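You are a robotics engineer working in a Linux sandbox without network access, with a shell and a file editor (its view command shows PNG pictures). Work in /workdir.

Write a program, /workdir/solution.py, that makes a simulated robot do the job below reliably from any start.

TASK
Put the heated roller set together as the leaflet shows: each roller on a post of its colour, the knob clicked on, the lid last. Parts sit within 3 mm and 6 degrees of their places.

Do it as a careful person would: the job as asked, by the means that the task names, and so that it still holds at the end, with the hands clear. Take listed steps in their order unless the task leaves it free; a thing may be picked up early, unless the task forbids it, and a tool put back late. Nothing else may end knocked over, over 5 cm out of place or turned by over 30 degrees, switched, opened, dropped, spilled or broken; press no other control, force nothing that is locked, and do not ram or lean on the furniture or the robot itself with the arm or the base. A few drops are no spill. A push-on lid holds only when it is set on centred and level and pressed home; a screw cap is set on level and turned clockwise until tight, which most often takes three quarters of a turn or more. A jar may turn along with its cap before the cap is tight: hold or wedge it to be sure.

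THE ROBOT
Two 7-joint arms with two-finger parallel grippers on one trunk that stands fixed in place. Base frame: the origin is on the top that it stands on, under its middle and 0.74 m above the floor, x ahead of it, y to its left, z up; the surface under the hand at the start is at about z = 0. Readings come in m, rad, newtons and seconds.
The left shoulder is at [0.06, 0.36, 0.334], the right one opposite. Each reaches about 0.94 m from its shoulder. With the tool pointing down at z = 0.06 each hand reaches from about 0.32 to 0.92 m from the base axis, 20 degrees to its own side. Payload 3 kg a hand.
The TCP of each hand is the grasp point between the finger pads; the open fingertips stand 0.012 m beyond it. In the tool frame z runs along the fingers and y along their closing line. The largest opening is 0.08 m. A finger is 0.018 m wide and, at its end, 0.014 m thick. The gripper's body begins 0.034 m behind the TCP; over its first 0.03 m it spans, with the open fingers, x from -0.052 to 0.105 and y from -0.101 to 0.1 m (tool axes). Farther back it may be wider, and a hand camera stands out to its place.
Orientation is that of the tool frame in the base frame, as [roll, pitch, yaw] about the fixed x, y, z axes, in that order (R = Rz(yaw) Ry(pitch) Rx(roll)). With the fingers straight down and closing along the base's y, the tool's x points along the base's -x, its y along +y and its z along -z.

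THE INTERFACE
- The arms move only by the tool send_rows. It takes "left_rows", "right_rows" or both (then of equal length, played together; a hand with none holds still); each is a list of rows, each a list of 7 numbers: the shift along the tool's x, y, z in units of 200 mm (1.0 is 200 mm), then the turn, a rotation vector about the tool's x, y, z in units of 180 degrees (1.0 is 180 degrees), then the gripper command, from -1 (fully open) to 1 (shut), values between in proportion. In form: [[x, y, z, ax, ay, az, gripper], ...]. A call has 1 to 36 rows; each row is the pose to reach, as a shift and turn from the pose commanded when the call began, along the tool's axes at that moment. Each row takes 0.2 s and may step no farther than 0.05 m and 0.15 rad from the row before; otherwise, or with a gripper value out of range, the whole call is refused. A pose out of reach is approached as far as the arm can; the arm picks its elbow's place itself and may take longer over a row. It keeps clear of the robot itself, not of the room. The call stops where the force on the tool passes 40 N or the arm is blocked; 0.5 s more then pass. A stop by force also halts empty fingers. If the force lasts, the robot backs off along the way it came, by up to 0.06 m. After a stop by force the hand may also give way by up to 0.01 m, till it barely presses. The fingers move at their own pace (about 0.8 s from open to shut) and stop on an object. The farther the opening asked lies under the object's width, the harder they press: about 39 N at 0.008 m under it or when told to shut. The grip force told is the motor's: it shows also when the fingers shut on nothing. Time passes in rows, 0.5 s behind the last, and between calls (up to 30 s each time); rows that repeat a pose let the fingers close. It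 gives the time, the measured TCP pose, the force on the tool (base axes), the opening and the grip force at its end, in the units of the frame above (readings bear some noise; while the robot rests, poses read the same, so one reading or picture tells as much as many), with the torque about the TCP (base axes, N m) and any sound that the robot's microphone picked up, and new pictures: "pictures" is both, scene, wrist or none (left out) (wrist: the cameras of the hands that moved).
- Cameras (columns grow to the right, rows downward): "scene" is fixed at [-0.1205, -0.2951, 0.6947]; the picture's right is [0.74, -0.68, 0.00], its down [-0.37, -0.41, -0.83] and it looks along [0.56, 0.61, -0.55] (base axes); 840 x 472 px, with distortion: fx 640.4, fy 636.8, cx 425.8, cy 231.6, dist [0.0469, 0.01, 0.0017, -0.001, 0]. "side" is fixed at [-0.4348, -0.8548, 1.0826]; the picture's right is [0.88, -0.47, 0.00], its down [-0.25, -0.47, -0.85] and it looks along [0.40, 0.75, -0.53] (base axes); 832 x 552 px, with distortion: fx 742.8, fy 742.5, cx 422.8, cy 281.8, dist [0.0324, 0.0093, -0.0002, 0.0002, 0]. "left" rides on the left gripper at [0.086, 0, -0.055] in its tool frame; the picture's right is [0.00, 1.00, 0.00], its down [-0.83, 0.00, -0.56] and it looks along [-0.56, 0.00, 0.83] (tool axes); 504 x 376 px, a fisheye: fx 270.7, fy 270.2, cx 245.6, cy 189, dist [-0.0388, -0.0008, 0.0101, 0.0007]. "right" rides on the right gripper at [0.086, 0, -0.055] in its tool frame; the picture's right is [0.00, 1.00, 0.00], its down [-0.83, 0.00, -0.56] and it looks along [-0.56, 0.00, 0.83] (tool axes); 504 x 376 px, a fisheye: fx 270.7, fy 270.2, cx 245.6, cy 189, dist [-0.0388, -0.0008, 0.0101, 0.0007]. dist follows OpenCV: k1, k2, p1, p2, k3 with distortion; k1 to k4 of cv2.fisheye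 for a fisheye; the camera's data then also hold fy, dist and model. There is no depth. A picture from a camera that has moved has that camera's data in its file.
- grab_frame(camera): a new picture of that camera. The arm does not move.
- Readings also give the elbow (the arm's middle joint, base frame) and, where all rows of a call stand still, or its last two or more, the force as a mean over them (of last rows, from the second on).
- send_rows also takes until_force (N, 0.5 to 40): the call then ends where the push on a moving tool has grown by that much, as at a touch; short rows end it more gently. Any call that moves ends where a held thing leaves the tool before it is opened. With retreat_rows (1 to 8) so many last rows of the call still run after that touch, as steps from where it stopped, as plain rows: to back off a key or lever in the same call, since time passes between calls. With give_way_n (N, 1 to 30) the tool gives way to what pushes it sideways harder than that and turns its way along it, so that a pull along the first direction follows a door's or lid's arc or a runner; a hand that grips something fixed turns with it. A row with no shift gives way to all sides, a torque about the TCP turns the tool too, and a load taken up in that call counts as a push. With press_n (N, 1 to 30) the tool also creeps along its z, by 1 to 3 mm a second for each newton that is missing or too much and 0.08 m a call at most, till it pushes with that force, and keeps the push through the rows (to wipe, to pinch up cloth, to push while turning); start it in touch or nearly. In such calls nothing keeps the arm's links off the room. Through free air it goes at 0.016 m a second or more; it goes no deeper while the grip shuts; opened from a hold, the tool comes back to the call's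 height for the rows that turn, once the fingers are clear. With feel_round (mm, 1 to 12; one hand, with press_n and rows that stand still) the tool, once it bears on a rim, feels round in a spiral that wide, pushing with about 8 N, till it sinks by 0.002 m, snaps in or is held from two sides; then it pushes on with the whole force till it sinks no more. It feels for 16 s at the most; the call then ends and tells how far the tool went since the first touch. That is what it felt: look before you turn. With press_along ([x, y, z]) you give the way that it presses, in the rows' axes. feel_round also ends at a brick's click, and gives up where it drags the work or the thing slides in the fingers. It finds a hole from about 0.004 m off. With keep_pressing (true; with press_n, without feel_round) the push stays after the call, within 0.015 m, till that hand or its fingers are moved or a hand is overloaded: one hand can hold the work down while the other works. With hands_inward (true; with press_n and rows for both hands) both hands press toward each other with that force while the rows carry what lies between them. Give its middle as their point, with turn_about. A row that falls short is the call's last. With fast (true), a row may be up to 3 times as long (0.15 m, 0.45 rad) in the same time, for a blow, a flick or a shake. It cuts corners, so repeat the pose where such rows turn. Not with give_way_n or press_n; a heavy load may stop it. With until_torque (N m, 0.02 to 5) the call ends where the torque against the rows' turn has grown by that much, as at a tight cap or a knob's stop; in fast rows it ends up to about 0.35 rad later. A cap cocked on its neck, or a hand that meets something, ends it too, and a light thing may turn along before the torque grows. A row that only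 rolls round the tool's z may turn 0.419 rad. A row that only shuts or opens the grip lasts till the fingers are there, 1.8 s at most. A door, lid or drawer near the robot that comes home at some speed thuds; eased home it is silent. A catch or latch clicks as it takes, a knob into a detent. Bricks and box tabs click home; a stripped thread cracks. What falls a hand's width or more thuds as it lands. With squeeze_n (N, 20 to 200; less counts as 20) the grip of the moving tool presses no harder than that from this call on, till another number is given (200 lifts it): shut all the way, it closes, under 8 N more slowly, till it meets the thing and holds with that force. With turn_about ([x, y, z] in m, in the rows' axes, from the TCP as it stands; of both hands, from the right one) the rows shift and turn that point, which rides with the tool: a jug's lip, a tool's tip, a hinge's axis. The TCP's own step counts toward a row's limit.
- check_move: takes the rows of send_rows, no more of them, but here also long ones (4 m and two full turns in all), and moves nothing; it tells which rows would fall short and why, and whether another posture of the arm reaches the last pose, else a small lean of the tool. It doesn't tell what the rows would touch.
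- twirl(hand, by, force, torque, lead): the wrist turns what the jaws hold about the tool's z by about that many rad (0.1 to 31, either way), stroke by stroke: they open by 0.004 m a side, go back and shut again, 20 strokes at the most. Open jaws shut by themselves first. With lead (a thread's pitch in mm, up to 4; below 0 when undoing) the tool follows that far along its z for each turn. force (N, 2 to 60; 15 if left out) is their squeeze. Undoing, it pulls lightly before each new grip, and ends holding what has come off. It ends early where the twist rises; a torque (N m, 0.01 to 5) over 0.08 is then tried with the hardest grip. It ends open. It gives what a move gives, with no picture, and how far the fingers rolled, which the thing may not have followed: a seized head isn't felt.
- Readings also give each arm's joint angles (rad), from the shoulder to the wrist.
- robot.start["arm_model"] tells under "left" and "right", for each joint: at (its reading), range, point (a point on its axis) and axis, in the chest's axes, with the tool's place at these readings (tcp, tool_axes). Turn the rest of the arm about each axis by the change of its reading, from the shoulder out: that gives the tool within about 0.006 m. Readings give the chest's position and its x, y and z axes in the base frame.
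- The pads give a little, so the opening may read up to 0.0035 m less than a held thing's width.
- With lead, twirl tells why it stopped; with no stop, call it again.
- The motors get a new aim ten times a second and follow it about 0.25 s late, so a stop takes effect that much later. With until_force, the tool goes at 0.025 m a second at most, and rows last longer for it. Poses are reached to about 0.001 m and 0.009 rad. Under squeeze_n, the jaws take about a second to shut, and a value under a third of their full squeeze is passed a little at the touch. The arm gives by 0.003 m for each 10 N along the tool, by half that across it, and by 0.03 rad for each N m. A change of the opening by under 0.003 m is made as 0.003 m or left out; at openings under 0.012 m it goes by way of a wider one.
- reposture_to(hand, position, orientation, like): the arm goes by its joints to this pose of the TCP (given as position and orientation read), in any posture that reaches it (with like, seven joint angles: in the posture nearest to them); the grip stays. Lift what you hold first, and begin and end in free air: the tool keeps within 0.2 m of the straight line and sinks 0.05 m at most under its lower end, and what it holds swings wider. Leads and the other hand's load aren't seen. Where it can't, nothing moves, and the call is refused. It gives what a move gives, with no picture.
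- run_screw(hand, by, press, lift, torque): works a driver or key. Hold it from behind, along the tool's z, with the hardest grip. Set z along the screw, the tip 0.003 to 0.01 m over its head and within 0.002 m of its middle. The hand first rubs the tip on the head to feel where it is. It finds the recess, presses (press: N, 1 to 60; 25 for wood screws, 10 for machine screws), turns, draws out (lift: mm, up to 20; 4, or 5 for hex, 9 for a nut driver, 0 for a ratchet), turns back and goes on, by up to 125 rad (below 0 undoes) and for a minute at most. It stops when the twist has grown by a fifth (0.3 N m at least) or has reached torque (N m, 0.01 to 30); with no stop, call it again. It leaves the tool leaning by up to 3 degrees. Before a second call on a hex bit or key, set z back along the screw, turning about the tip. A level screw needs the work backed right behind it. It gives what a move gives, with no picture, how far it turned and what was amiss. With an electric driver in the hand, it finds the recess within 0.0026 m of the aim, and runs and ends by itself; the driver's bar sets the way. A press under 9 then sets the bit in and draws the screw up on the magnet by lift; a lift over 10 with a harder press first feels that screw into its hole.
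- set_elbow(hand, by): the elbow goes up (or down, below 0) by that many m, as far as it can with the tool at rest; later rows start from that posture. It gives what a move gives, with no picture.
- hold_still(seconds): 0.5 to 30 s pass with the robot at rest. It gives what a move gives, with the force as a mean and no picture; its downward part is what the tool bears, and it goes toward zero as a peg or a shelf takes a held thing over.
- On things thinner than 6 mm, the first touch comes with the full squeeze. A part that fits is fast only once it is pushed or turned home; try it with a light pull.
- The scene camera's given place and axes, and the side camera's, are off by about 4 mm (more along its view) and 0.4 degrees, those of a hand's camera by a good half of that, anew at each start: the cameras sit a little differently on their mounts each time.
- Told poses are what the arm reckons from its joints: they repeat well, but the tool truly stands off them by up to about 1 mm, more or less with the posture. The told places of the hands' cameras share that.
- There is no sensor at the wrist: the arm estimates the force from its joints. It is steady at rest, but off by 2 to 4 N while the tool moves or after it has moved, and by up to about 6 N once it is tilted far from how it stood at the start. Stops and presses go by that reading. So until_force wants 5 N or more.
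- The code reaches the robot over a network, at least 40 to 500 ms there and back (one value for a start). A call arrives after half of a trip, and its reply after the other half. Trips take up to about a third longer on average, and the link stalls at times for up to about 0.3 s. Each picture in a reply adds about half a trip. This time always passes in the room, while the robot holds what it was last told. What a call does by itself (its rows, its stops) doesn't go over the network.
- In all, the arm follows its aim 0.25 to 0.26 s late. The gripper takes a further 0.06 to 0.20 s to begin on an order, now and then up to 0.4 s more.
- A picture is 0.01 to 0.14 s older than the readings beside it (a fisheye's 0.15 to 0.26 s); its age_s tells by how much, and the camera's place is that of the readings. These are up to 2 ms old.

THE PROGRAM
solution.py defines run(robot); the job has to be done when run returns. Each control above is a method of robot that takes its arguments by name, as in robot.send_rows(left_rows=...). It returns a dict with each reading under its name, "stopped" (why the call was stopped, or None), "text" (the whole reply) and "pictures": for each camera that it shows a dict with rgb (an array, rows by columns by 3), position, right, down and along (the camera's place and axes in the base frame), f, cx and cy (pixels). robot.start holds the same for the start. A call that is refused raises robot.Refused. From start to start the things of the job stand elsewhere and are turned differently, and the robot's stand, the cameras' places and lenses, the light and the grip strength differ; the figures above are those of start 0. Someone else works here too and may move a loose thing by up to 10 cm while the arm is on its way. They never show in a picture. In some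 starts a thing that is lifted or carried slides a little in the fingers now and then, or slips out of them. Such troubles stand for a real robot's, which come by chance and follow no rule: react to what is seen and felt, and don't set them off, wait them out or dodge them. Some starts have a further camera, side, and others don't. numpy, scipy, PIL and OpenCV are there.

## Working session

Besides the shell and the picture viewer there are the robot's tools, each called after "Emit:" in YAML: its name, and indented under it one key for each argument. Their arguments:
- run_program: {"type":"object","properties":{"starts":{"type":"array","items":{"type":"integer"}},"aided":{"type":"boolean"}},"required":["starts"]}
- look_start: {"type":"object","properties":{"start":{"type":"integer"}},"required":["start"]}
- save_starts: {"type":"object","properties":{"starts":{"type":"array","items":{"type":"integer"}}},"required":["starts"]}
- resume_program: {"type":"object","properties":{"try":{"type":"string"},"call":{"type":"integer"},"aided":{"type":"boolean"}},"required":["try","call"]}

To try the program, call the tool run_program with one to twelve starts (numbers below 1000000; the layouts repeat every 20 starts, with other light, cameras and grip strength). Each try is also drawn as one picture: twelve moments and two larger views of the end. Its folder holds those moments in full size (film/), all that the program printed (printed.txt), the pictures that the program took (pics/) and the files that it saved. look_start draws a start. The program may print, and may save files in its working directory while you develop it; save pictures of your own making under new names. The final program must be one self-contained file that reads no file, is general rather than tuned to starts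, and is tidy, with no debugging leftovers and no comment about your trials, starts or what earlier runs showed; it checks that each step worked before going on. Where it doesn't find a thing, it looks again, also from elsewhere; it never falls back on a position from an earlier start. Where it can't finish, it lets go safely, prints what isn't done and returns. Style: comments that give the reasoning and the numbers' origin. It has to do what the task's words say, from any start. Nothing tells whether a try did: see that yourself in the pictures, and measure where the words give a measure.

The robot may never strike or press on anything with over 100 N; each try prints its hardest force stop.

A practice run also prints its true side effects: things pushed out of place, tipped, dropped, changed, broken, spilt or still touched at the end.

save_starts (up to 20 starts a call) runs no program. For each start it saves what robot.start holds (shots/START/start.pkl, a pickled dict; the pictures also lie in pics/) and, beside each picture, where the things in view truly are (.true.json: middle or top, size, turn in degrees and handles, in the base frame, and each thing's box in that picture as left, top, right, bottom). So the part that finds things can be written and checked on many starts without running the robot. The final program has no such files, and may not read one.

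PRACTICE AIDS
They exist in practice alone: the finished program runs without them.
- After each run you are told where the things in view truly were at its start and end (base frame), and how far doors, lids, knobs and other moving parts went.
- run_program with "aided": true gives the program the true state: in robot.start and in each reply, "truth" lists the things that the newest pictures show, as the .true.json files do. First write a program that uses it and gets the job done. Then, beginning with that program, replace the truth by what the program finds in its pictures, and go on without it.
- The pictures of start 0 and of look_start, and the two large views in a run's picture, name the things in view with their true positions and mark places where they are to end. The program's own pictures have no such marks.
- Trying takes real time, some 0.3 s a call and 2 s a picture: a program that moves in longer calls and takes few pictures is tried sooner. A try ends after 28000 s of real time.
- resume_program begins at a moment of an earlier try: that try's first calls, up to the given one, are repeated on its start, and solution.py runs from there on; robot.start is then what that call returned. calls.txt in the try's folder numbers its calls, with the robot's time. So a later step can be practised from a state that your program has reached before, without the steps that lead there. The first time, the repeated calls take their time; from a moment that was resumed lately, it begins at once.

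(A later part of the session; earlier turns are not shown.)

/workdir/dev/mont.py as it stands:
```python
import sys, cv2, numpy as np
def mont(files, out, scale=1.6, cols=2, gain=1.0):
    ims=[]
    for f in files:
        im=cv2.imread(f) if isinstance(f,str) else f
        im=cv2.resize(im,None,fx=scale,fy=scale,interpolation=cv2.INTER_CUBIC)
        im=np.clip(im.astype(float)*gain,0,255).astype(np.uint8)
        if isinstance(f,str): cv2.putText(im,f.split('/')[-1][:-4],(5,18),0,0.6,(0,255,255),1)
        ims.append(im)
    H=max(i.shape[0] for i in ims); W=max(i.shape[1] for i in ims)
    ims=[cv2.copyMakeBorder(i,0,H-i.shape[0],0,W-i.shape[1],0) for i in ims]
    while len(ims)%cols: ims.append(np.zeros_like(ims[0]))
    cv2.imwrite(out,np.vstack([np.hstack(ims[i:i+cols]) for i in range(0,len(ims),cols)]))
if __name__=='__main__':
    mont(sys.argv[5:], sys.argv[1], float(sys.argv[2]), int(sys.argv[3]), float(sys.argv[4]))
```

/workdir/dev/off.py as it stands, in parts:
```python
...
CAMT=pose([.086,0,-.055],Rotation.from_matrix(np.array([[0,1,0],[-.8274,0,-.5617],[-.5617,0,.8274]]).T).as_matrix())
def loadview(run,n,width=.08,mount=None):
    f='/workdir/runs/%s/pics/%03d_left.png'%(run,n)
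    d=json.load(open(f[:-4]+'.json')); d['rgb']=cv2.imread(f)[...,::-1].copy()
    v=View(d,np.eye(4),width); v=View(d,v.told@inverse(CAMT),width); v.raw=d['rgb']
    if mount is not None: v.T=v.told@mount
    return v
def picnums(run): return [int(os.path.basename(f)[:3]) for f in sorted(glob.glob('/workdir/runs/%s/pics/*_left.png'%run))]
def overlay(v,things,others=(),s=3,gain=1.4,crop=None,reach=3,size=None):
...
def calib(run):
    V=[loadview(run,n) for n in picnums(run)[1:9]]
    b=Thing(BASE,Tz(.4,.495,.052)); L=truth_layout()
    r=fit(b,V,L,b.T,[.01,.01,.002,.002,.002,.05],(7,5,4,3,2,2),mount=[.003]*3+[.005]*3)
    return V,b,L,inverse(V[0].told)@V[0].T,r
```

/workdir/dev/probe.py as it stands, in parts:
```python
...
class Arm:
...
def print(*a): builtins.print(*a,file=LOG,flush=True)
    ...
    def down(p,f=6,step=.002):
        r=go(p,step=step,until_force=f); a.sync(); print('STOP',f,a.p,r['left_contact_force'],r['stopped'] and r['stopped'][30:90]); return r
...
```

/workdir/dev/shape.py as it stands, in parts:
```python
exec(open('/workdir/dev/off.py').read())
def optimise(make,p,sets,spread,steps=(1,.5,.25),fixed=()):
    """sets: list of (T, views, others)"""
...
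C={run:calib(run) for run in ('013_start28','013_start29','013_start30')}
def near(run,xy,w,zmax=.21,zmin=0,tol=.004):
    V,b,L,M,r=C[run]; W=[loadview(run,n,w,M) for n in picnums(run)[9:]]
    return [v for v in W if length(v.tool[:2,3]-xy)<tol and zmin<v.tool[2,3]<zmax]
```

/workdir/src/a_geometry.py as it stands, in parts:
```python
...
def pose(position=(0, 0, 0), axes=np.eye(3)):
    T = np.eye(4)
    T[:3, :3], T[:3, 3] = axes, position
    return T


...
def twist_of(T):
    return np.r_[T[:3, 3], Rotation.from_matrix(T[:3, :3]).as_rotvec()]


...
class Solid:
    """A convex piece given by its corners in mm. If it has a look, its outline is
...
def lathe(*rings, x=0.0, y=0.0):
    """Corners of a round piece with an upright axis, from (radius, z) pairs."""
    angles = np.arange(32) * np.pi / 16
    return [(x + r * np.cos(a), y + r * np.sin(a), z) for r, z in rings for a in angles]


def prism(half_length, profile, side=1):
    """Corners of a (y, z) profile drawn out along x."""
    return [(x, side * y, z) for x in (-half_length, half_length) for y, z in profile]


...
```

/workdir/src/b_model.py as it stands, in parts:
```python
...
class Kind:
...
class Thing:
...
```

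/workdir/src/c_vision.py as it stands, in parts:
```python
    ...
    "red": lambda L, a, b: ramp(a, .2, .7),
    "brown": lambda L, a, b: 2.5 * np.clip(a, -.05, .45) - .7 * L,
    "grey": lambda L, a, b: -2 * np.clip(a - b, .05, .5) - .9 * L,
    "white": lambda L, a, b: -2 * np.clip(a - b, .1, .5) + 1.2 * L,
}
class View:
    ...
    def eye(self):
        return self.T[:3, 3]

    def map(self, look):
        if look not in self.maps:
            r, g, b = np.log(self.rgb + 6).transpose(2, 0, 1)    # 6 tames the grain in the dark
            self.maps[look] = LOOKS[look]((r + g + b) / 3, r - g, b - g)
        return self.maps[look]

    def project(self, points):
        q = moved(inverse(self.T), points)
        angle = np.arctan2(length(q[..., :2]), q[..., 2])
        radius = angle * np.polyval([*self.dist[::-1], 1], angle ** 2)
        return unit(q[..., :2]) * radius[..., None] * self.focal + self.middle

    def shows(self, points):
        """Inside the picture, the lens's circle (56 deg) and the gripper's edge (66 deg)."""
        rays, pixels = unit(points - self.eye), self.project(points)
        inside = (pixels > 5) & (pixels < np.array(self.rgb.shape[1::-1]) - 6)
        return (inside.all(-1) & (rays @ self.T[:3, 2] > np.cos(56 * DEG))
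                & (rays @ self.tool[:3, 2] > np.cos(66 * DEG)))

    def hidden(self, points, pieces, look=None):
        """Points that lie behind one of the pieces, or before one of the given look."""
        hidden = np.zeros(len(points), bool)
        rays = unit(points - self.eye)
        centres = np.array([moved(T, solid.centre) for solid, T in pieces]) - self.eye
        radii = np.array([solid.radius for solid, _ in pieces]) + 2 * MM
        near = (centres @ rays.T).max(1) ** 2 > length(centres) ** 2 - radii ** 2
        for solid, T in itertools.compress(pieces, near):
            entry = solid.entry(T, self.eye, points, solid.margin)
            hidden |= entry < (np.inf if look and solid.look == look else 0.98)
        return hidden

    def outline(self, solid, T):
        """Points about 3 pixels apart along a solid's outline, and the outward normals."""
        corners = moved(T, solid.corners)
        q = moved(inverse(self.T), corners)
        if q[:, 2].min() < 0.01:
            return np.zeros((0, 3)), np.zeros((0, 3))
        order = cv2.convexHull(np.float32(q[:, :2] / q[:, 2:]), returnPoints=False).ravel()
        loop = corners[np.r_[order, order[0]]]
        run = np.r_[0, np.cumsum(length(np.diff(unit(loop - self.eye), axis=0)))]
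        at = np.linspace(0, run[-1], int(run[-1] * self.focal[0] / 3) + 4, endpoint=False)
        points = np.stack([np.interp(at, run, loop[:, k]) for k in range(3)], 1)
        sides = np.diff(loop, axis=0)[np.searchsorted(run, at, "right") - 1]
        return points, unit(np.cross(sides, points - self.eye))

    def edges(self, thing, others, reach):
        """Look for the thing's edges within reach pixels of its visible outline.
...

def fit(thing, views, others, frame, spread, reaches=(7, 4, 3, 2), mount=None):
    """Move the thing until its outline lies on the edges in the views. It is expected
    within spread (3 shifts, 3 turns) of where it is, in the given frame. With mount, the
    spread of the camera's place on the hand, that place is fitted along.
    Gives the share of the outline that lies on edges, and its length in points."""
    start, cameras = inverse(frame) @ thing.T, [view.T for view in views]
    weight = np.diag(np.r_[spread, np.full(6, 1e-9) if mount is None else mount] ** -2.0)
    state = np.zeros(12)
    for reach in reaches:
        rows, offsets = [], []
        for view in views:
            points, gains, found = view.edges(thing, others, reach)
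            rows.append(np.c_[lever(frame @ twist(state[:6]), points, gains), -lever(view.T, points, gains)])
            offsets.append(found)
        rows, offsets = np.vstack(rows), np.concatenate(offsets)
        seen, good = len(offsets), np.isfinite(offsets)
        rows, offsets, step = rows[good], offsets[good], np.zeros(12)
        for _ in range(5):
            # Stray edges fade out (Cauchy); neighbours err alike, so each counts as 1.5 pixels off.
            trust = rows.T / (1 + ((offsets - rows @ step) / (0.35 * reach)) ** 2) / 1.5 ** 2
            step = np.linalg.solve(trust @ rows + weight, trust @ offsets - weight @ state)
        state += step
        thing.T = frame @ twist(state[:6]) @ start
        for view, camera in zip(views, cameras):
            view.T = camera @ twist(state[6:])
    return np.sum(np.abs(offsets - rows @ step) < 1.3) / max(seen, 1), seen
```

View /workdir/tmp/m1.png

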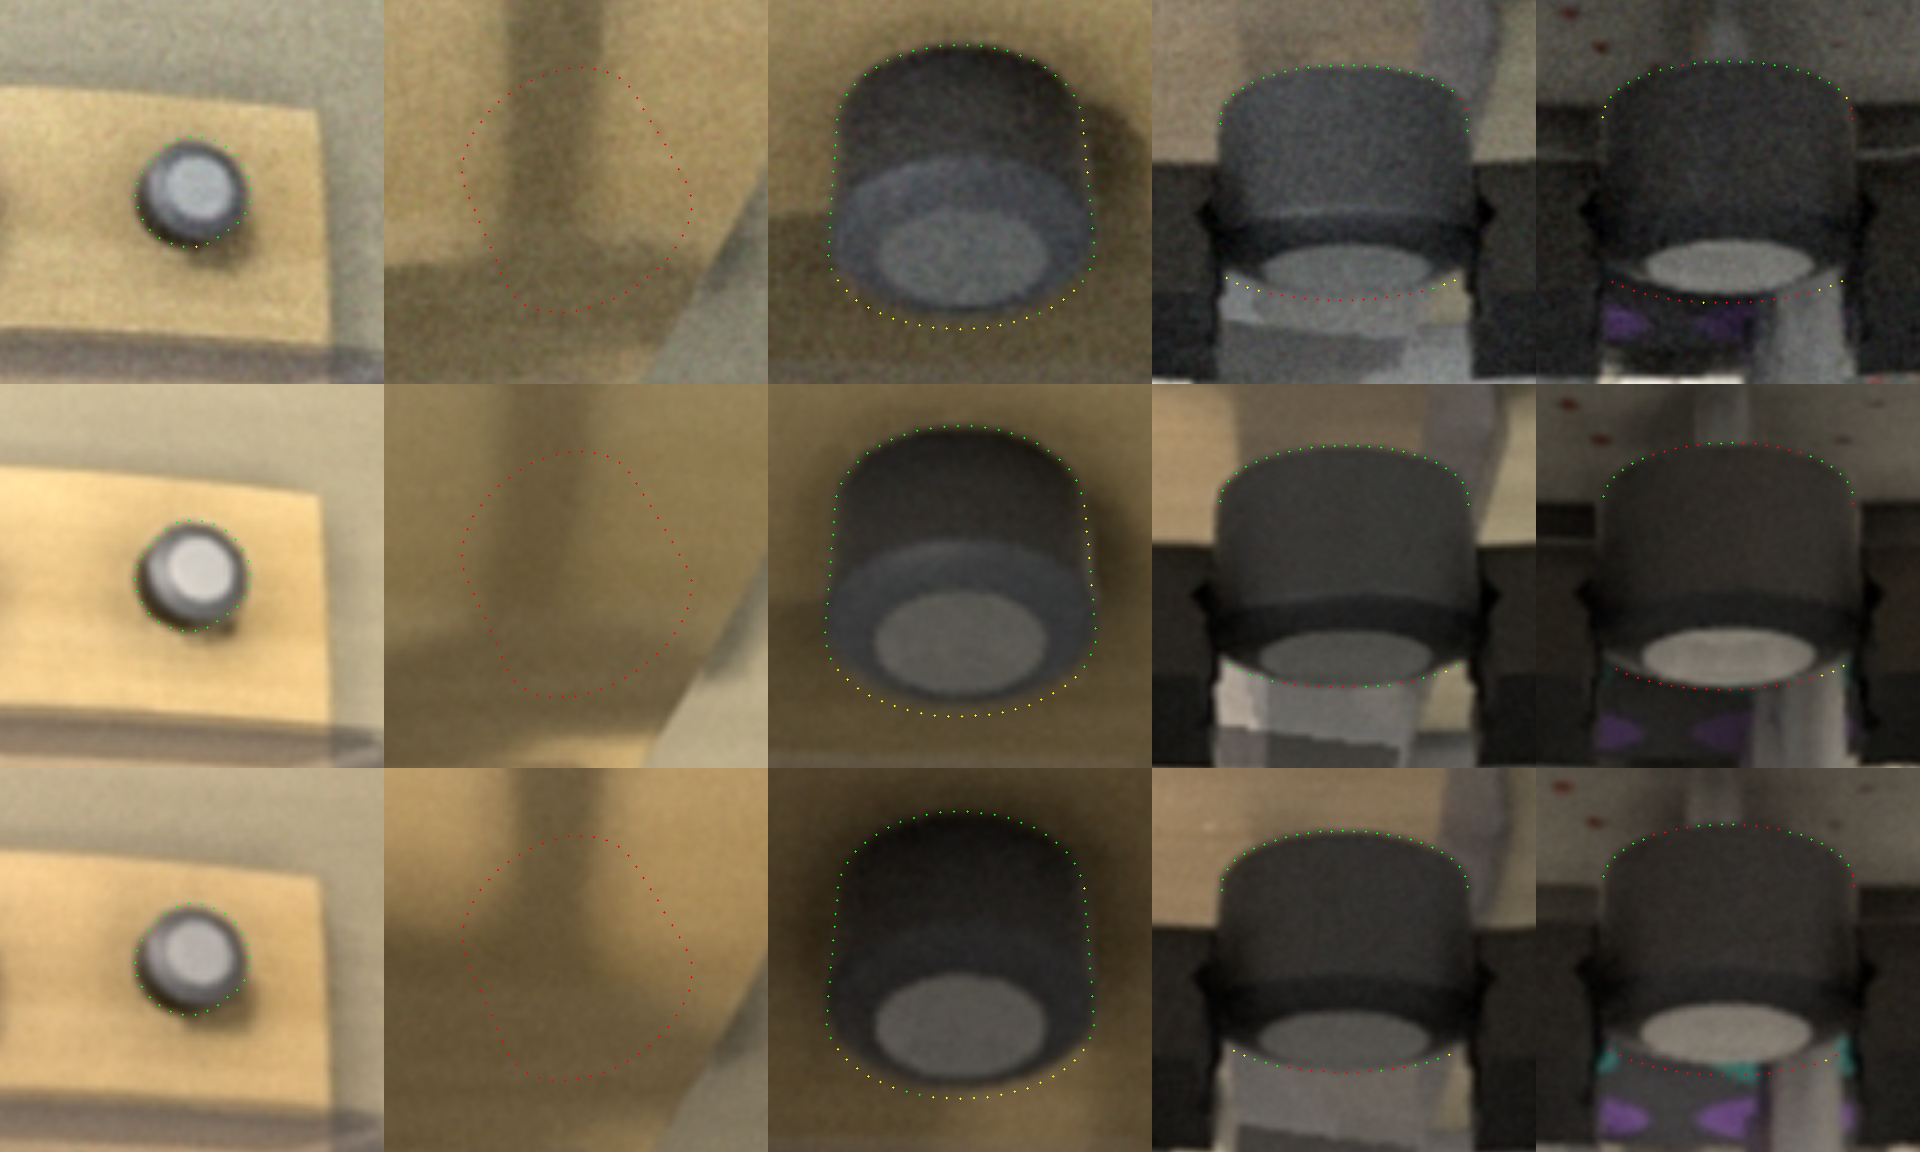

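```bash
cd /workdir; sed -i 's/    "white": lambda L, a, b: -2 \* np.clip(a - b, .1, .5) + 1.2 \* L,/&\n    "light": lambda L, a, b: 1.8 * L,/' src/c_vision.py; python3 - <<'EOF'
exec(open('/workdir/dev/shape.py').read())
sets=[[C[r][2][-3].T,C[r][0][:2]+near(r,(.22,.765),.038,.09),[]] for r in C]
p=optimise(lambda p:Kind('knob',[Solid(lathe((p['r0'],0),(p['r1'],p['z1']),(p['r2'],p['z2'])),'grey'),Solid(lathe((p['rc'],p['z2']),(p['rc'],p['z2']+.2)),'light')]),dict(r0=12.75,r1=12.75,z1=13.5,r2=10,z2=16,rc=8),sets,[.003,.003,1e-4,1e-4,1e-4,.03],(.5,.25))
print([twist_of(s[0])*1000 for s in sets])
for i,c in ((0,'purple'),(4,'teal'),(8,'orange')):
    sets=[[C[r][2][i+k].T,C[r][0],[C[r][1]]+[t for j,t in enumerate(C[r][2]) if j!=i+k]] for r in C for k in (0,2)]
    R=dict(purple=18,teal=15,orange=12)[c]
    p=optimise(lambda p:Kind(c,[Solid(lathe((p['r'],0),(p['r'],p['h'])),c),Solid(lathe((p['f'],0),(p['f'],p['t'])),c),Solid(lathe((p['f'],p['h']-p['t']),(p['f'],p['h'])),c)]),dict(r=R-1.2,f=R,t=3,h=62),sets,[.003,.003,1e-4,1e-4,1e-4,1e-4],(.4,.2))
EOF
```

```text
0.5 0.819 {'r0': 13.25, 'r1': 13.25, 'z1': 14.0, 'r2': 10.5, 'z2': 15.5, 'rc': 8}
0.25 0.848 {'r0': 13.0, 'r1': 13.0, 'z1': 14.25, 'r2': 11.0, 'z2': 16.0, 'rc': 8}
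[array([220.9 , 763.67,  11.78,   0.  ,   0.  ,  -8.1 ]), array([220.9 , 764.88,  12.18,   0.  ,   0.  , -13.22]), array([221.47, 763.92,  12.1 ,   0.  ,   0.  ,  11.15])]
0.4 0.904 {'r': 16.8, 'f': 17.6, 't': 2.6, 'h': 62}
0.2 0.925 {'r': 16.6, 'f': 17.6, 't': 2.8000000000000003, 'h': 62}
0.4 0.904 {'r': 13.8, 'f': 14.6, 't': 2.6, 'h': 62.8}
0.2 0.915 {'r': 13.600000000000001, 'f': 14.6, 't': 2.8000000000000003, 'h': 62.8}
0.4 0.914 {'r': 11.200000000000001, 'f': 12, 't': 3, 'h': 62}
0.2 0.923 {'r': 11.000000000000002, 'f': 12, 't': 3, 'h': 62.2}
```

```bash
cd /workdir; cat > dev/clipsets.py <<'EOF'
exec(open('/workdir/dev/shape.py').read())
def calib10(run):
    # mount from the views over the base before the rollers are on
    N=picnums(run); V=[loadview(run,n,.048) for n in N[1:20]]
    return V
EOF
python3 - <<'EOF'
exec(open('/workdir/dev/shape.py').read())
def make(p):
    claw=[(p['i0'],0),(p['o0'],0),(p['o1'],p['z1']),(p['o2'],p['z2']),(p['o3'],p['z3']),(p['o4'],p['z4']),(2.8,p['z4']),(p['i1'],22),(p['i1'],4)]
    wing=[(2.5,p['z4']-1),(p['w0'],p['z4']-1),(p['w1'],p['wz']),(p['w2'],p['h']),(p['w3'],p['h'])]
    return Kind('clip',[Solid(prism(h,pr,s),'brown') for s in (-1,1) for h,pr in ((p['cl'],claw),(p['wl'],wing))])
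sets=[]
for r in C:
    V,b,L,M,_=C[r]
    for k in (12,13,14,15): sets.append([L[k].T,[V[i] for i in (0,2,4,5,6)]+(near(r,(.22,.68),.064,.09) if k==15 else []),[b]+[t for t in L[12:16] if t is not L[k]]])
p0=dict(i0=4.3,o0=8,o1=11.8,z1=9,o2=12.5,z2=16,o3=11,z3=23,o4=6,z4=30,i1=3.6,w0=6.5,w1=9.3,wz=38,w2=9.3,w3=6.5,h=46,cl=13,wl=8.5)
p=optimise(make,p0,sets[::2]+sets[3::4],[.003,.003,1e-4,1e-4,1e-4,.03],(1,.5),fixed=('i0','i1'))
ims=[]
for s in sets[3::4]+sets[:1]:
    t=Thing(make(p),s[0]); fit(t,s[1],s[2],pose(t.T[:3,3]),[.003,.003,1e-4,1e-4,1e-4,.03])
    for v in (s[1]+s[1])[:6]: ims.append(overlay(v,[t],s[2],s=5,crop=t.T[:3,3]+[0,0,.022],size=200,gain=2))
mont(ims,'/workdir/tmp/m1.png',.8,6)
EOF
```

```text
1 0.595 {'i0': 4.3, 'o0': 8, 'o1': 10.8, 'z1': 9, 'o2': 12.5, 'z2': 16, 'o3': 10, 'z3': 24, 'o4': 5, 'z4': 32, 'i1': 3.6, 'w0': 5.5, 'w1': 9.3, 'wz': 38, 'w2': 8.3, 'w3': 7.5, 'h': 45, 'cl': 13, 'wl': 7.5}
0.5 0.605 {'i0': 4.3, 'o0': 7.5, 'o1': 10.8, 'z1': 9.5, 'o2': 12.5, 'z2': 16, 'o3': 10, 'z3': 24, 'o4': 5, 'z4': 31.5, 'i1': 3.6, 'w0': 5.5, 'w1': 9.8, 'wz': 38.5, 'w2': 8.3, 'w3': 7.5, 'h': 45, 'cl': 13, 'wl': 7.5}
```

View /workdir/tmp/m1.png

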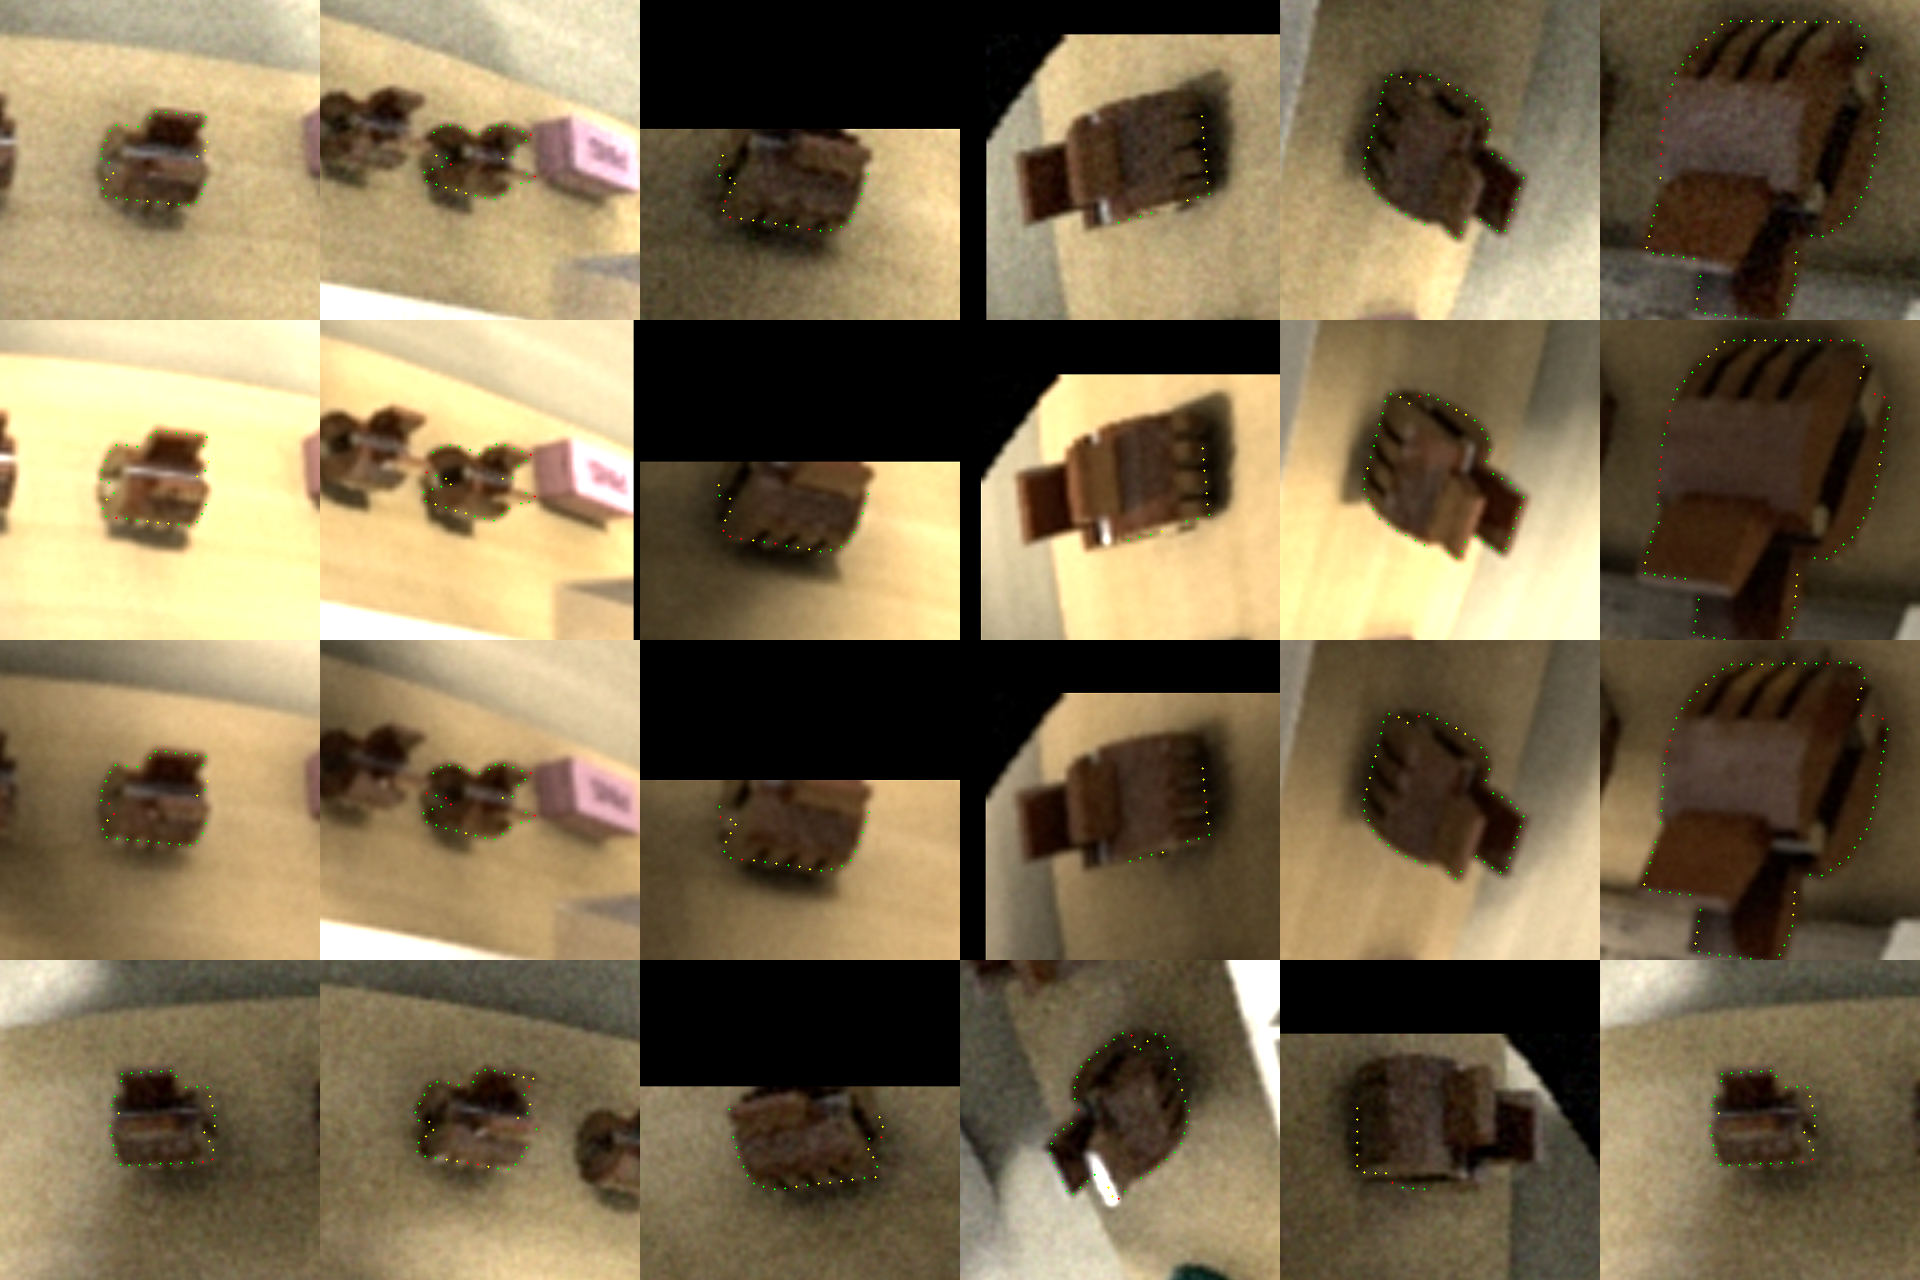

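```bash
cd /workdir; cat > src/a_geometry.py <<'EOF'
"""Put the heated roller set together: rollers, clips, knob, tin and lid, in the leaflet's order.

The left hand does the work and its camera does the seeing. Every thing is a few convex
solids whose outline is fitted to the pictures. For each part the program picks a grip that
is free and in reach at both ends, or else sets the part down in the open to take it anew.
It looks before each grip, over each seat and after letting go, and feels each part home.
Whatever doesn't go as expected leads to a new look over the table and a new plan.
"""
import itertools

import cv2
import numpy as np
from scipy.spatial import ConvexHull
from scipy.spatial.transform import Rotation

MM = 1e-3
DEG = np.pi / 180
UP = np.array([0.0, 0.0, 1.0])


class Trouble(Exception):
    """A step didn't work out."""


# ------------------------------------------------------------------ poses and solids

def pose(position=(0, 0, 0), axes=np.eye(3)):
    T = np.eye(4)
    T[:3, :3], T[:3, 3] = axes, position
    return T


def turn(x=0.0, y=0.0, z=0.0):
    """The matrix of a rotation vector."""
    return cv2.Rodrigues(np.array([x, y, z], float))[0]


def twist(v):
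    """The pose of a shift v[:3] with a rotation vector v[3:]."""
    return pose(v[:3], turn(*v[3:]))


def twist_of(T):
    return np.r_[T[:3, 3], Rotation.from_matrix(T[:3, :3]).as_rotvec()]


def inverse(T):
    return pose(-T[:3, :3].T @ T[:3, 3], T[:3, :3].T)


def moved(T, points):
    return points @ T[:3, :3].T + T[:3, 3]


def shifted(T, x=0.0, y=0.0, z=0.0):
    return pose(T[:3, 3] + (x, y, z), T[:3, :3])


def length(v):
    return np.linalg.norm(v, axis=-1)


def unit(v):
    return v / np.maximum(length(v), 1e-12)[..., None]


def spread(shifts_mm, turns_deg):
    """How far a pose may be off along and about its three axes."""
    return np.r_[np.multiply(shifts_mm, MM), np.multiply(turns_deg, DEG)]


class Solid:
    """A convex piece given by its corners in mm. If it has a look, its outline is
    followed in the pictures."""

    def __init__(self, corners, look=None):
        hull = ConvexHull(np.array(corners, float) * MM)
        self.corners, self.look = hull.points[hull.vertices], look
        self.planes = np.unique(hull.equations.round(6), axis=0)
        self.centre = (hull.min_bound + hull.max_bound) / 2
        self.radius = length(self.corners - self.centre).max()

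    def heights(self, T, points):
        """How far points lie outside each face, with the solid's frame at T."""
        return moved(inverse(T), points) @ self.planes[:, :3].T + self.planes[:, 3]

    def entry(self, T, eye, points, margin):
        """Where the rays from eye (0) through points (1) enter it; inf if they miss."""
        start = self.heights(T, eye) - margin
        fall = start - (self.heights(T, points) - margin)
        with np.errstate(divide="ignore", invalid="ignore"):
            cut = start / fall
        enter = np.where(fall >= 0, cut, 0).max(-1)
        leave = np.where(fall < 0, cut, np.inf).min(-1)
        return np.where(enter < leave, enter, np.inf)


def box(x, y, z):
    return list(itertools.product(x, y, z))


def rounded(x, y, z, radius):
    """Corners of a box with rounded edges."""
    ways = unit(np.array([way for way in box(*[(-1, 0, 1)] * 3) if any(way)]))
    inner = box(*[(low + radius, high - radius) for low, high in (x, y, z)])
    return [corner + radius * way for corner in inner for way in ways]


def lathe(*rings, x=0.0, y=0.0):
    """Corners of a round piece with an upright axis, from (radius, z) pairs."""
    angles = np.arange(32) * np.pi / 16
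    return [(x + r * np.cos(a), y + r * np.sin(a), z) for r, z in rings for a in angles]


def prism(half_length, profile, side=1):
    """Corners of a (y, z) profile drawn out along x."""
    return [(x, side * y, z) for x in (-half_length, half_length) for y, z in profile]


def walls(x, y, thickness, height):
    """Four walls round the rectangle x by y."""
    outer_x, outer_y = [(low - thickness, high + thickness) for low, high in (x, y)]
    return ([Solid(box((x[k], outer_x[k]), outer_y, (0, height))) for k in (0, 1)]
            + [Solid(box(outer_x, (y[k], outer_y[k]), (0, height))) for k in (0, 1)])


def skin(low, high, step):
    """Points all over the faces of a box."""
    points = np.array(box(*[np.linspace(a, b, int((b - a) / step) + 2) for a, b in zip(low, high)]))
    return points[np.any((points == low) | (points == high), axis=1)]
EOF
cat > src/b_model.py <<'EOF'


# ------------------------------------------------------------------ the hand

SHOULDER = np.array([0.06, 0.36, 0.334])
DOWN = np.diag([-1.0, 1.0, -1.0])    # fingers down, the camera on the robot's side

# Boxes round the hand in mm, tool axes: palm, body, cable box, camera with bracket, last link.
# They lie within the given spans of the gripper and are measured in the fixed cameras' pictures.
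HAND = [((-22, -102, -55), (22, 102, -34)), ((-32, -102, -110), (32, 102, -55)),
        ((-53, -17, -84), (-30, 17, -49)), ((32, -15, -85), (108, 15, -52)),
        ((-44, -44, -200), (44, 44, -110))]
# A finger's (y from the pad, z) profile in mm: the given tip, and the wider shank behind it.
FINGER = [[(0, 12), (14, 12), (14, -9), (0, -9)], [(0, -9), (14, -8), (25, -24), (25, -45), (0, -45)]]


def hand_axes(yaw, lean):
    """Fingers down, turned by yaw, and leaning away from the camera's side."""
    return turn(z=yaw) @ DOWN @ turn(y=lean)


def finger_solids(width):
    return [Solid(prism(9, np.add(profile, (width / 2 / MM, 0)), side))
            for profile in FINGER for side in (-1, 1)]


def hand_points(width):
    """Points on the hand, close enough that no post or rail passes between them."""
    tip = skin((-9, 0, -8), (9, 14, 12), 7)
    shank = np.array([(x, y, z) for x in (-9, 0, 9) for y, z in ((19, -16), (25, -24), (25, -34), (5, -20))])
    finger = np.vstack([tip, shank]) + (0, width / 2 / MM, 0)
    body = [skin(low, high, 14 if high[2] > -53 else 25) for low, high in HAND]
    return np.vstack([finger, finger * (1, -1, 1), *body]) * MM


# ------------------------------------------------------------------ the set
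# Sizes are in mm, from outlines fitted to close views and from the gripper's openings.

class Kind:
    """A sort of thing. A part's frame lies in the middle of its underside, z up.

    holds: how it can be gripped, best first: (turn of the closing line from y in degrees,
        width, largest lean from its z in degrees, points (across, up) to close on).
    falls: rotation vectors, in degrees, into the other poses in which it comes to rest.
    order: how many turns about z leave it the same. flips: it is the same upside down.
    """

    def __init__(self, name, solids, holds=(), falls=(), order=1, flips=False):
        self.name, self.solids, self.round = name, solids, order > 2
        self.corners = np.vstack([solid.corners for solid in solids])
        low, high = self.corners.min(0), self.corners.max(0)
        self.centre = (low + high) / 2
        self.twins = [pose(axes=turn(z=2 * np.pi * k / order)) for k in range(order)]
        if flips:
            self.twins += [pose((0, 0, high[2]), turn(x=np.pi)) @ twin for twin in self.twins]
        self.rests = [np.eye(4)] + [self.resting(turn(*np.multiply(fall, DEG))) for fall in falls]
        if holds:
            self.points = skin(low, high, 10 * MM)
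            self.grips, self.widths, self.costs = map(np.array, zip(*self.list_grips(holds)))

    def resting(self, axes):
        x, y, _ = axes @ self.centre
        return pose((-x, -y, -(self.corners @ axes[2]).min()), axes)

    def list_grips(self, holds):
        """The tool's pose in the part's frame, the width and the cost of every grip."""
        sides = (0,) if self.round else (0, 180)
        for rank, (heading, width, most, points) in enumerate(holds):
            for (k, (across, up)), side, lean, (back, extra) in itertools.product(
                    enumerate(points), sides, range(-most, most + 1, 5), ((4, 0), (8, 0.5), (0, 0.7))):
                axes = hand_axes((heading + side) * DEG, lean * DEG)
                grip = pose((turn(z=heading * DEG) @ (across, 0, up) - back * axes[:, 2]) * MM, axes)
                if moved(inverse(grip), self.corners)[:, 2].min() > -28 * MM:    # the palm is at -34
                    yield grip, width * MM, 3 * rank + k + extra


def roller(colour, flange):
    """A ribbed core between two flanges. Held near the top, it leaves room for the fingers
    between its neighbours."""
    solids = [Solid(lathe((r, low), (r, high)), colour)
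              for r, low, high in ((flange - 1, 0, 62), (flange, 0, 3), (flange, 59, 62))]
    holds = [(0, 2 * flange, 90, [(0, 53), (0, 44), (0, 35)])]
    return Kind(colour + " roller", solids, holds, falls=[(90, 0, 0)], order=24, flips=True)


CLAW = [(4.3, 0), (7.7, 0), (11.3, 9), (12.5, 16), (10.4, 24), (5.5, 31), (2.8, 31), (3.6, 22), (3.6, 4)]
WING = [(2.5, 30), (6, 30), (9.5, 38.5), (8.8, 45.5), (7, 45.5)]

PURPLE, TEAL, ORANGE = roller("purple", 17.7), roller("teal", 14.7), roller("orange", 12)
CLIP = Kind("clip",
            [Solid(prism(half, profile, side), "brown")
             for half, profile in ((13, CLAW), (7.8, WING)) for side in (-1, 1)],
            [(0, 19, 60, [(0, 42)]), (90, 26, 180, [(0, 22), (7, 20), (-7, 20), (7, 12), (-7, 12)])],
            falls=[(0, 90, 0), (97, 0, 0), (180, 0, 0)], order=2)
KNOB = Kind("knob",
            [Solid(lathe((13, 0), (13, 14.2), (11, 16)), "grey"), Solid(lathe((8, 16), (8, 16.2)), "light")],
            [(0, 26, 180, [(0, 13), (0, 9), (7, 9), (-7, 9)])], falls=[(90, 0, 0), (180, 0, 0)], order=24)
TIN = Kind("tin", [Solid(rounded((-11.8, 11.8), (-26, 26), (0, 26.2), 1.7), "pink")],
           [(0, 52, 180, [(0, 21), (7, 18), (-7, 18), (7, 9), (-7, 9)])], falls=[(90, 0, 0)], order=2)
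LID = Kind("lid",    # it is clear, so only its handle is followed
           [Solid(box((-121, 121), (-65, 65), (0, 72))), Solid(rounded((-35, 35), (-8, 8), (72.3, 92.3), 3), "white")],
           [(0, 16, 15, [(0, 85)])], order=2)

# The base's frame lies in the middle of its deck, x pointing away from the control panel.
# Each post stands in a ring of its roller's colour and width.
BASE_HEIGHT = 40 * MM
POST_LINES = [(PURPLE, 65, 18, 8.5), (TEAL, 22, 15, 7), (ORANGE, -16, 12, 5.5)]    # x, radii of ring and post
POST_ROWS = (93, 46, -1, -48)
RAIL_Y, BAYS = -95.3, (69.5, 39.5, 9.5, -20.5)
BASE = Kind("base", [
    Solid(box((-99, 99), (-128, 128), (-40, -1))),
    *[Solid(lathe((ring, -0.1), (ring, 0), x=x, y=y), kind.solids[0].look)
      for kind, x, ring, _ in POST_LINES for y in POST_ROWS],
    *[Solid(lathe((post, 0), (post, 45), (post / 2, 50), x=x, y=y))
      for _, x, _, post in POST_LINES for y in POST_ROWS],
    Solid(box((-36, 85), (RAIL_Y - 3, RAIL_Y + 3), (0, 18))),
    Solid(box((-36, 85), (RAIL_Y - 3, RAIL_Y + 3), (19, 19.5)), "light"),    # the rail's top
    Solid(lathe((3.5, 0), (3, 2), x=-72), "red"),                            # lamp
    Solid(lathe((3, 0), (3, 8), x=-72, y=80)),                               # the knob's spindle
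    *walls((-43.7, 91), (-122, 121), 3, 8),                                  # the lid's rim
    *walls((-85.5, -58.5), (-97.8, -42.8), 3, 8)])                           # the tin's pocket
# Things to keep clear of: the leaflet leaning back by 30 degrees behind the base (base's frame),
# and the tab that each clip is laid out on (clip's frame).
LEAFLET = Kind("leaflet", [Solid([(x, y, z) for y in (-260, 240) for x, z in ((115, -52), (300, -52), (300, 268))])])
TAB = Kind("tab", [Solid(box((-12, 12), (-2, 2), (0, 10)))])

# Where the parts go in the base's frame, in the leaflet's order. The far bays are filled first
# so that the camera sees the rail ahead of each clip.
SEATS = [(kind, pose((x * MM, y * MM, 0), turn(z=yaw * DEG))) for kind, x, y, yaw in [
    *[(kind, x, y, 0) for kind, x, _, _ in POST_LINES for y in POST_ROWS],
    *[(CLIP, x, RAIL_Y, 0) for x in BAYS],
    (KNOB, -72, 80, 0), (TIN, -72, -70.3, 0), (LID, 23.8, 0, 90)]]


class Thing:
    def __init__(self, kind, T):
        self.kind, self.T = kind, T

    @property
    def pieces(self):
        return [(solid, self.T) for solid in self.kind.solids]

    @property
    def centre(self):
        return moved(self.T, self.kind.centre)
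EOF
python3 - <<'EOF'
import re
p='/workdir/src/c_vision.py'; s=open(p).read()
s=s.replace("solid.margin","1 * MM").replace("2.5 * np.clip(a, -.05, .45)","2.5 * np.clip(np.minimum(a, -b), -.05, .4)")
s=s.replace("def fit(thing, views, others, frame, spread, reaches","def fit(thing, views, others, frame, doubt, reaches").replace("np.r_[spread, np.full","np.r_[doubt, np.full")
s=s.replace('''    def outline(self, solid, T):''','''    def sample(self, look, points, pieces):
        """The look's values at a grid of points, and where neither fingers nor pieces cover them."""
        free = np.ones(self.rgb.shape[:2], np.uint8)
        for solid, T in self.fingers + pieces:
            outline = self.project(self.outline(solid, T)[0])
            if len(outline):
                cv2.fillPoly(free, [np.int32(outline.round())], 0)
        pixels = np.float32(self.project(points))
        free = cv2.remap(cv2.erode(free, np.ones((5, 5))), pixels, None, cv2.INTER_NEAREST)
        return cv2.remap(self.map(look), pixels, None, cv2.INTER_LINEAR), free * self.shows(points)

    def outline(self, solid, T):''')
s+='''

CELL = 3 * MM    # of the map on which things are sought; it covers what the left arm reaches ahead
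CELLS = np.dstack(np.meshgrid(np.arange(0.08, 0.75, CELL), np.arange(-0.2, 1.0, CELL), indexing="ij"))


def likely_places(kind, rest, views, floor, known, count):
    """Where the thing may lie in that rest pose on the floor (heights over CELLS). The views are
    laid over each other at its height, where it stands out as a patch of its own shape."""
    pieces = [piece for thing in known for piece in thing.pieces]
    size = int(length(moved(rest, kind.corners)[:, :2]).max() / CELL) + 5
    yaws = np.linspace(0, 2 * np.pi, 1 if kind.round and rest[2, 2] ** 2 > 0.9 else 2 * size, endpoint=False)
    scores = np.zeros((len(yaws), *floor.shape), np.float32)
    for look in {solid.look for solid in kind.solids} - {None}:
        shapes = [moved(rest, solid.corners) for solid in kind.solids if solid.look == look]
        points = np.dstack([CELLS, floor + np.vstack(shapes)[:, 2].mean()])
        total, weight = np.zeros((2, *floor.shape), np.float32)
        for view in views:
            values, free = view.sample(look, points, pieces)
            around = [cv2.blur(np.float32(layer), (41, 41)) for layer in (values * free, free)]
            total += free * (values - around[0] / (around[1] + 1e-6))    # exposures differ
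            weight += free
        for score, yaw in zip(scores, yaws):
            patch = np.zeros((2 * size + 1,) * 2, np.float32)
            for shape in shapes:
                outline = np.int32(((shape @ turn(z=yaw).T)[:, 1::-1] / CELL + size).round())
                cv2.fillConvexPoly(patch, cv2.convexHull(outline), 1)
            ring = cv2.dilate(patch, np.ones((7, 7))) - patch
            score += cv2.filter2D(total / (weight + 0.5), -1, patch / patch.sum() - ring / ring.sum())
    best = scores.max(0)
    peaks = np.argwhere((best == cv2.dilate(best, np.ones((9, 9)))) & (best > 0.1))
    peaks = sorted(map(tuple, peaks), key=lambda cell: -best[cell])[:count]
    return [pose((*CELLS[cell], floor[cell]), turn(z=yaws[scores[:, cell[0], cell[1]].argmax()])) for cell in peaks]
'''
open(p,'w').write(s)
p='/workdir/dev/off.py'; s=open(p).read()
s=s.replace("def loadview","KINDS=dict(purple=PURPLE,teal=TEAL,orange=ORANGE,clip=CLIP,knob=KNOB,tin=TIN,lid=LID)\ndef loadview")
open(p,'w').write(s)
EOF
python3 - <<'EOF'
import time; t=time.time()
exec(open('/workdir/dev/off.py').read()); print(time.time()-t,{k:len(v.grips) for k,v in KINDS.items()},len(hand_points(.04)))
for run in ('013_start28','013_start29','013_start30'):
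    V=[loadview(run,n) for n in picnums(run)[1:5]]
    t=time.time(); P=likely_places(BASE,np.eye(4),V,np.full(CELLS.shape[:2],.05),[],3); print([twist_of(p)[[0,1,5]]*[1000,1000,57.3] for p in P],time.time()-t)
    V8,b,L,M,r=calib(run); V=V8[:4]
    known=[b]
    for k in ('purple','teal','orange','tin','lid','clip','knob'):
        t=time.time(); K=KINDS[k]; P=likely_places(K,K.rests[0],V,np.full(CELLS.shape[:2],.012),known,6 if k in('purple','teal','orange','clip') else 3); print(k,*[twist_of(p)[[0,1,5]]*[1000,1000,57.3] for p in P],'%.2f'%(time.time()-t))
        known+=[x for x in L if x.kind is K]
EOF
```

```text
0.641411542892456 {'purple': 303, 'teal': 313, 'orange': 319, 'clip': 2140, 'knob': 876, 'tin': 2190, 'lid': 42} 696
[array([401., 496.,   0.]), array([404. , 448. ,   3.1]), array([404., 541.,   0.])] 2.8954432010650635
purple [440. 319.   0.] [296. 250.   0.] [440. 181.   0.] [227. 181.   0.] 0.12
teal [371. 247.   0.] [296. 181.   0.] [440. 247.   0.] [227. 319.   0.] 0.13
orange [371. 325.   0.] [368. 184.   0.] [296. 322.   0.] [224. 250.   0.] [242. 406.   0.] [242. 589.   0.] 0.15
tin [218. 679.   0.] [623. 397.   0.] [599.   481.    64.29] 0.26
lid [386. 727.   0.] [278.   -38.   115.21] [491.   616.    86.41] 0.57
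clip [242.   589.   114.55] [239.   409.    32.73] [242.   529.    98.19] [239.   469.    32.73] [299.   -74.   147.28] [596.   517.   163.65] 0.24
knob [221. 763.   0.] [209. -23.   0.] [167. -41.   0.] 0.35
[array([401., 496.,   0.]), array([398. , 541. ,   3.1]), array([401., 448.,   0.])] 3.37015438079834
purple [440. 322.   0.] [440. 184.   0.] [299. 250.   0.] [227. 181.   0.] 0.15
teal [371. 250.   0.] [299. 184.   0.] [440. 250.   0.] [230. 322.   0.] 0.15
orange [371. 325.   0.] [371. 187.   0.] [296. 322.   0.] [224. 250.   0.] [239. 409.   0.] [242. 589.   0.] 0.16
tin [218. 682.   0.] [599. 406.   0.] [599. 424.   0.] 0.27
lid [278.   -35.   115.21] [386. 730.   0.] [332.   -23.   104.41] 0.60
clip [242.   589.   114.55] [239.   409.   147.28] [296.   -65.   147.28] [239.   532.   114.55] [227.   -86.    98.19] [239.   472.    32.73] 0.25
knob [221. 763.   0.] [209. -23.   0.] [ 293. -101.    0.] 0.35
[array([398., 490.,   0.]), array([401., 538.,   0.]), array([401. , 442. ,   3.1])] 3.195491075515747
purple [440. 319.   0.] [440. 181.   0.] [296. 247.   0.] [230. 181.   0.] 0.13
teal [371. 247.   0.] [296. 181.   0.] [440. 247.   0.] [230. 319.   0.] 0.14
orange [368. 325.   0.] [368. 184.   0.] [296. 322.   0.] [224. 250.   0.] [242. 469.   0.] [242. 589.   0.] 0.15
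tin [218. 679.   0.] [608. 376.   0.] [614.  481.  154.3] 0.25
lid [278.   -38.   115.21] [386. 727.   0.] [491.   613.    90.01] 0.55
clip [242.   589.   114.55] [239.   469.    32.73] [239.   532.    32.73] [239.   412.    98.19] [299.   -74.   147.28] [587. 514.   0.] 0.23
knob [221. 763.   0.] [206. -23.   0.] [ 212. -101.    0.] 0.33
```

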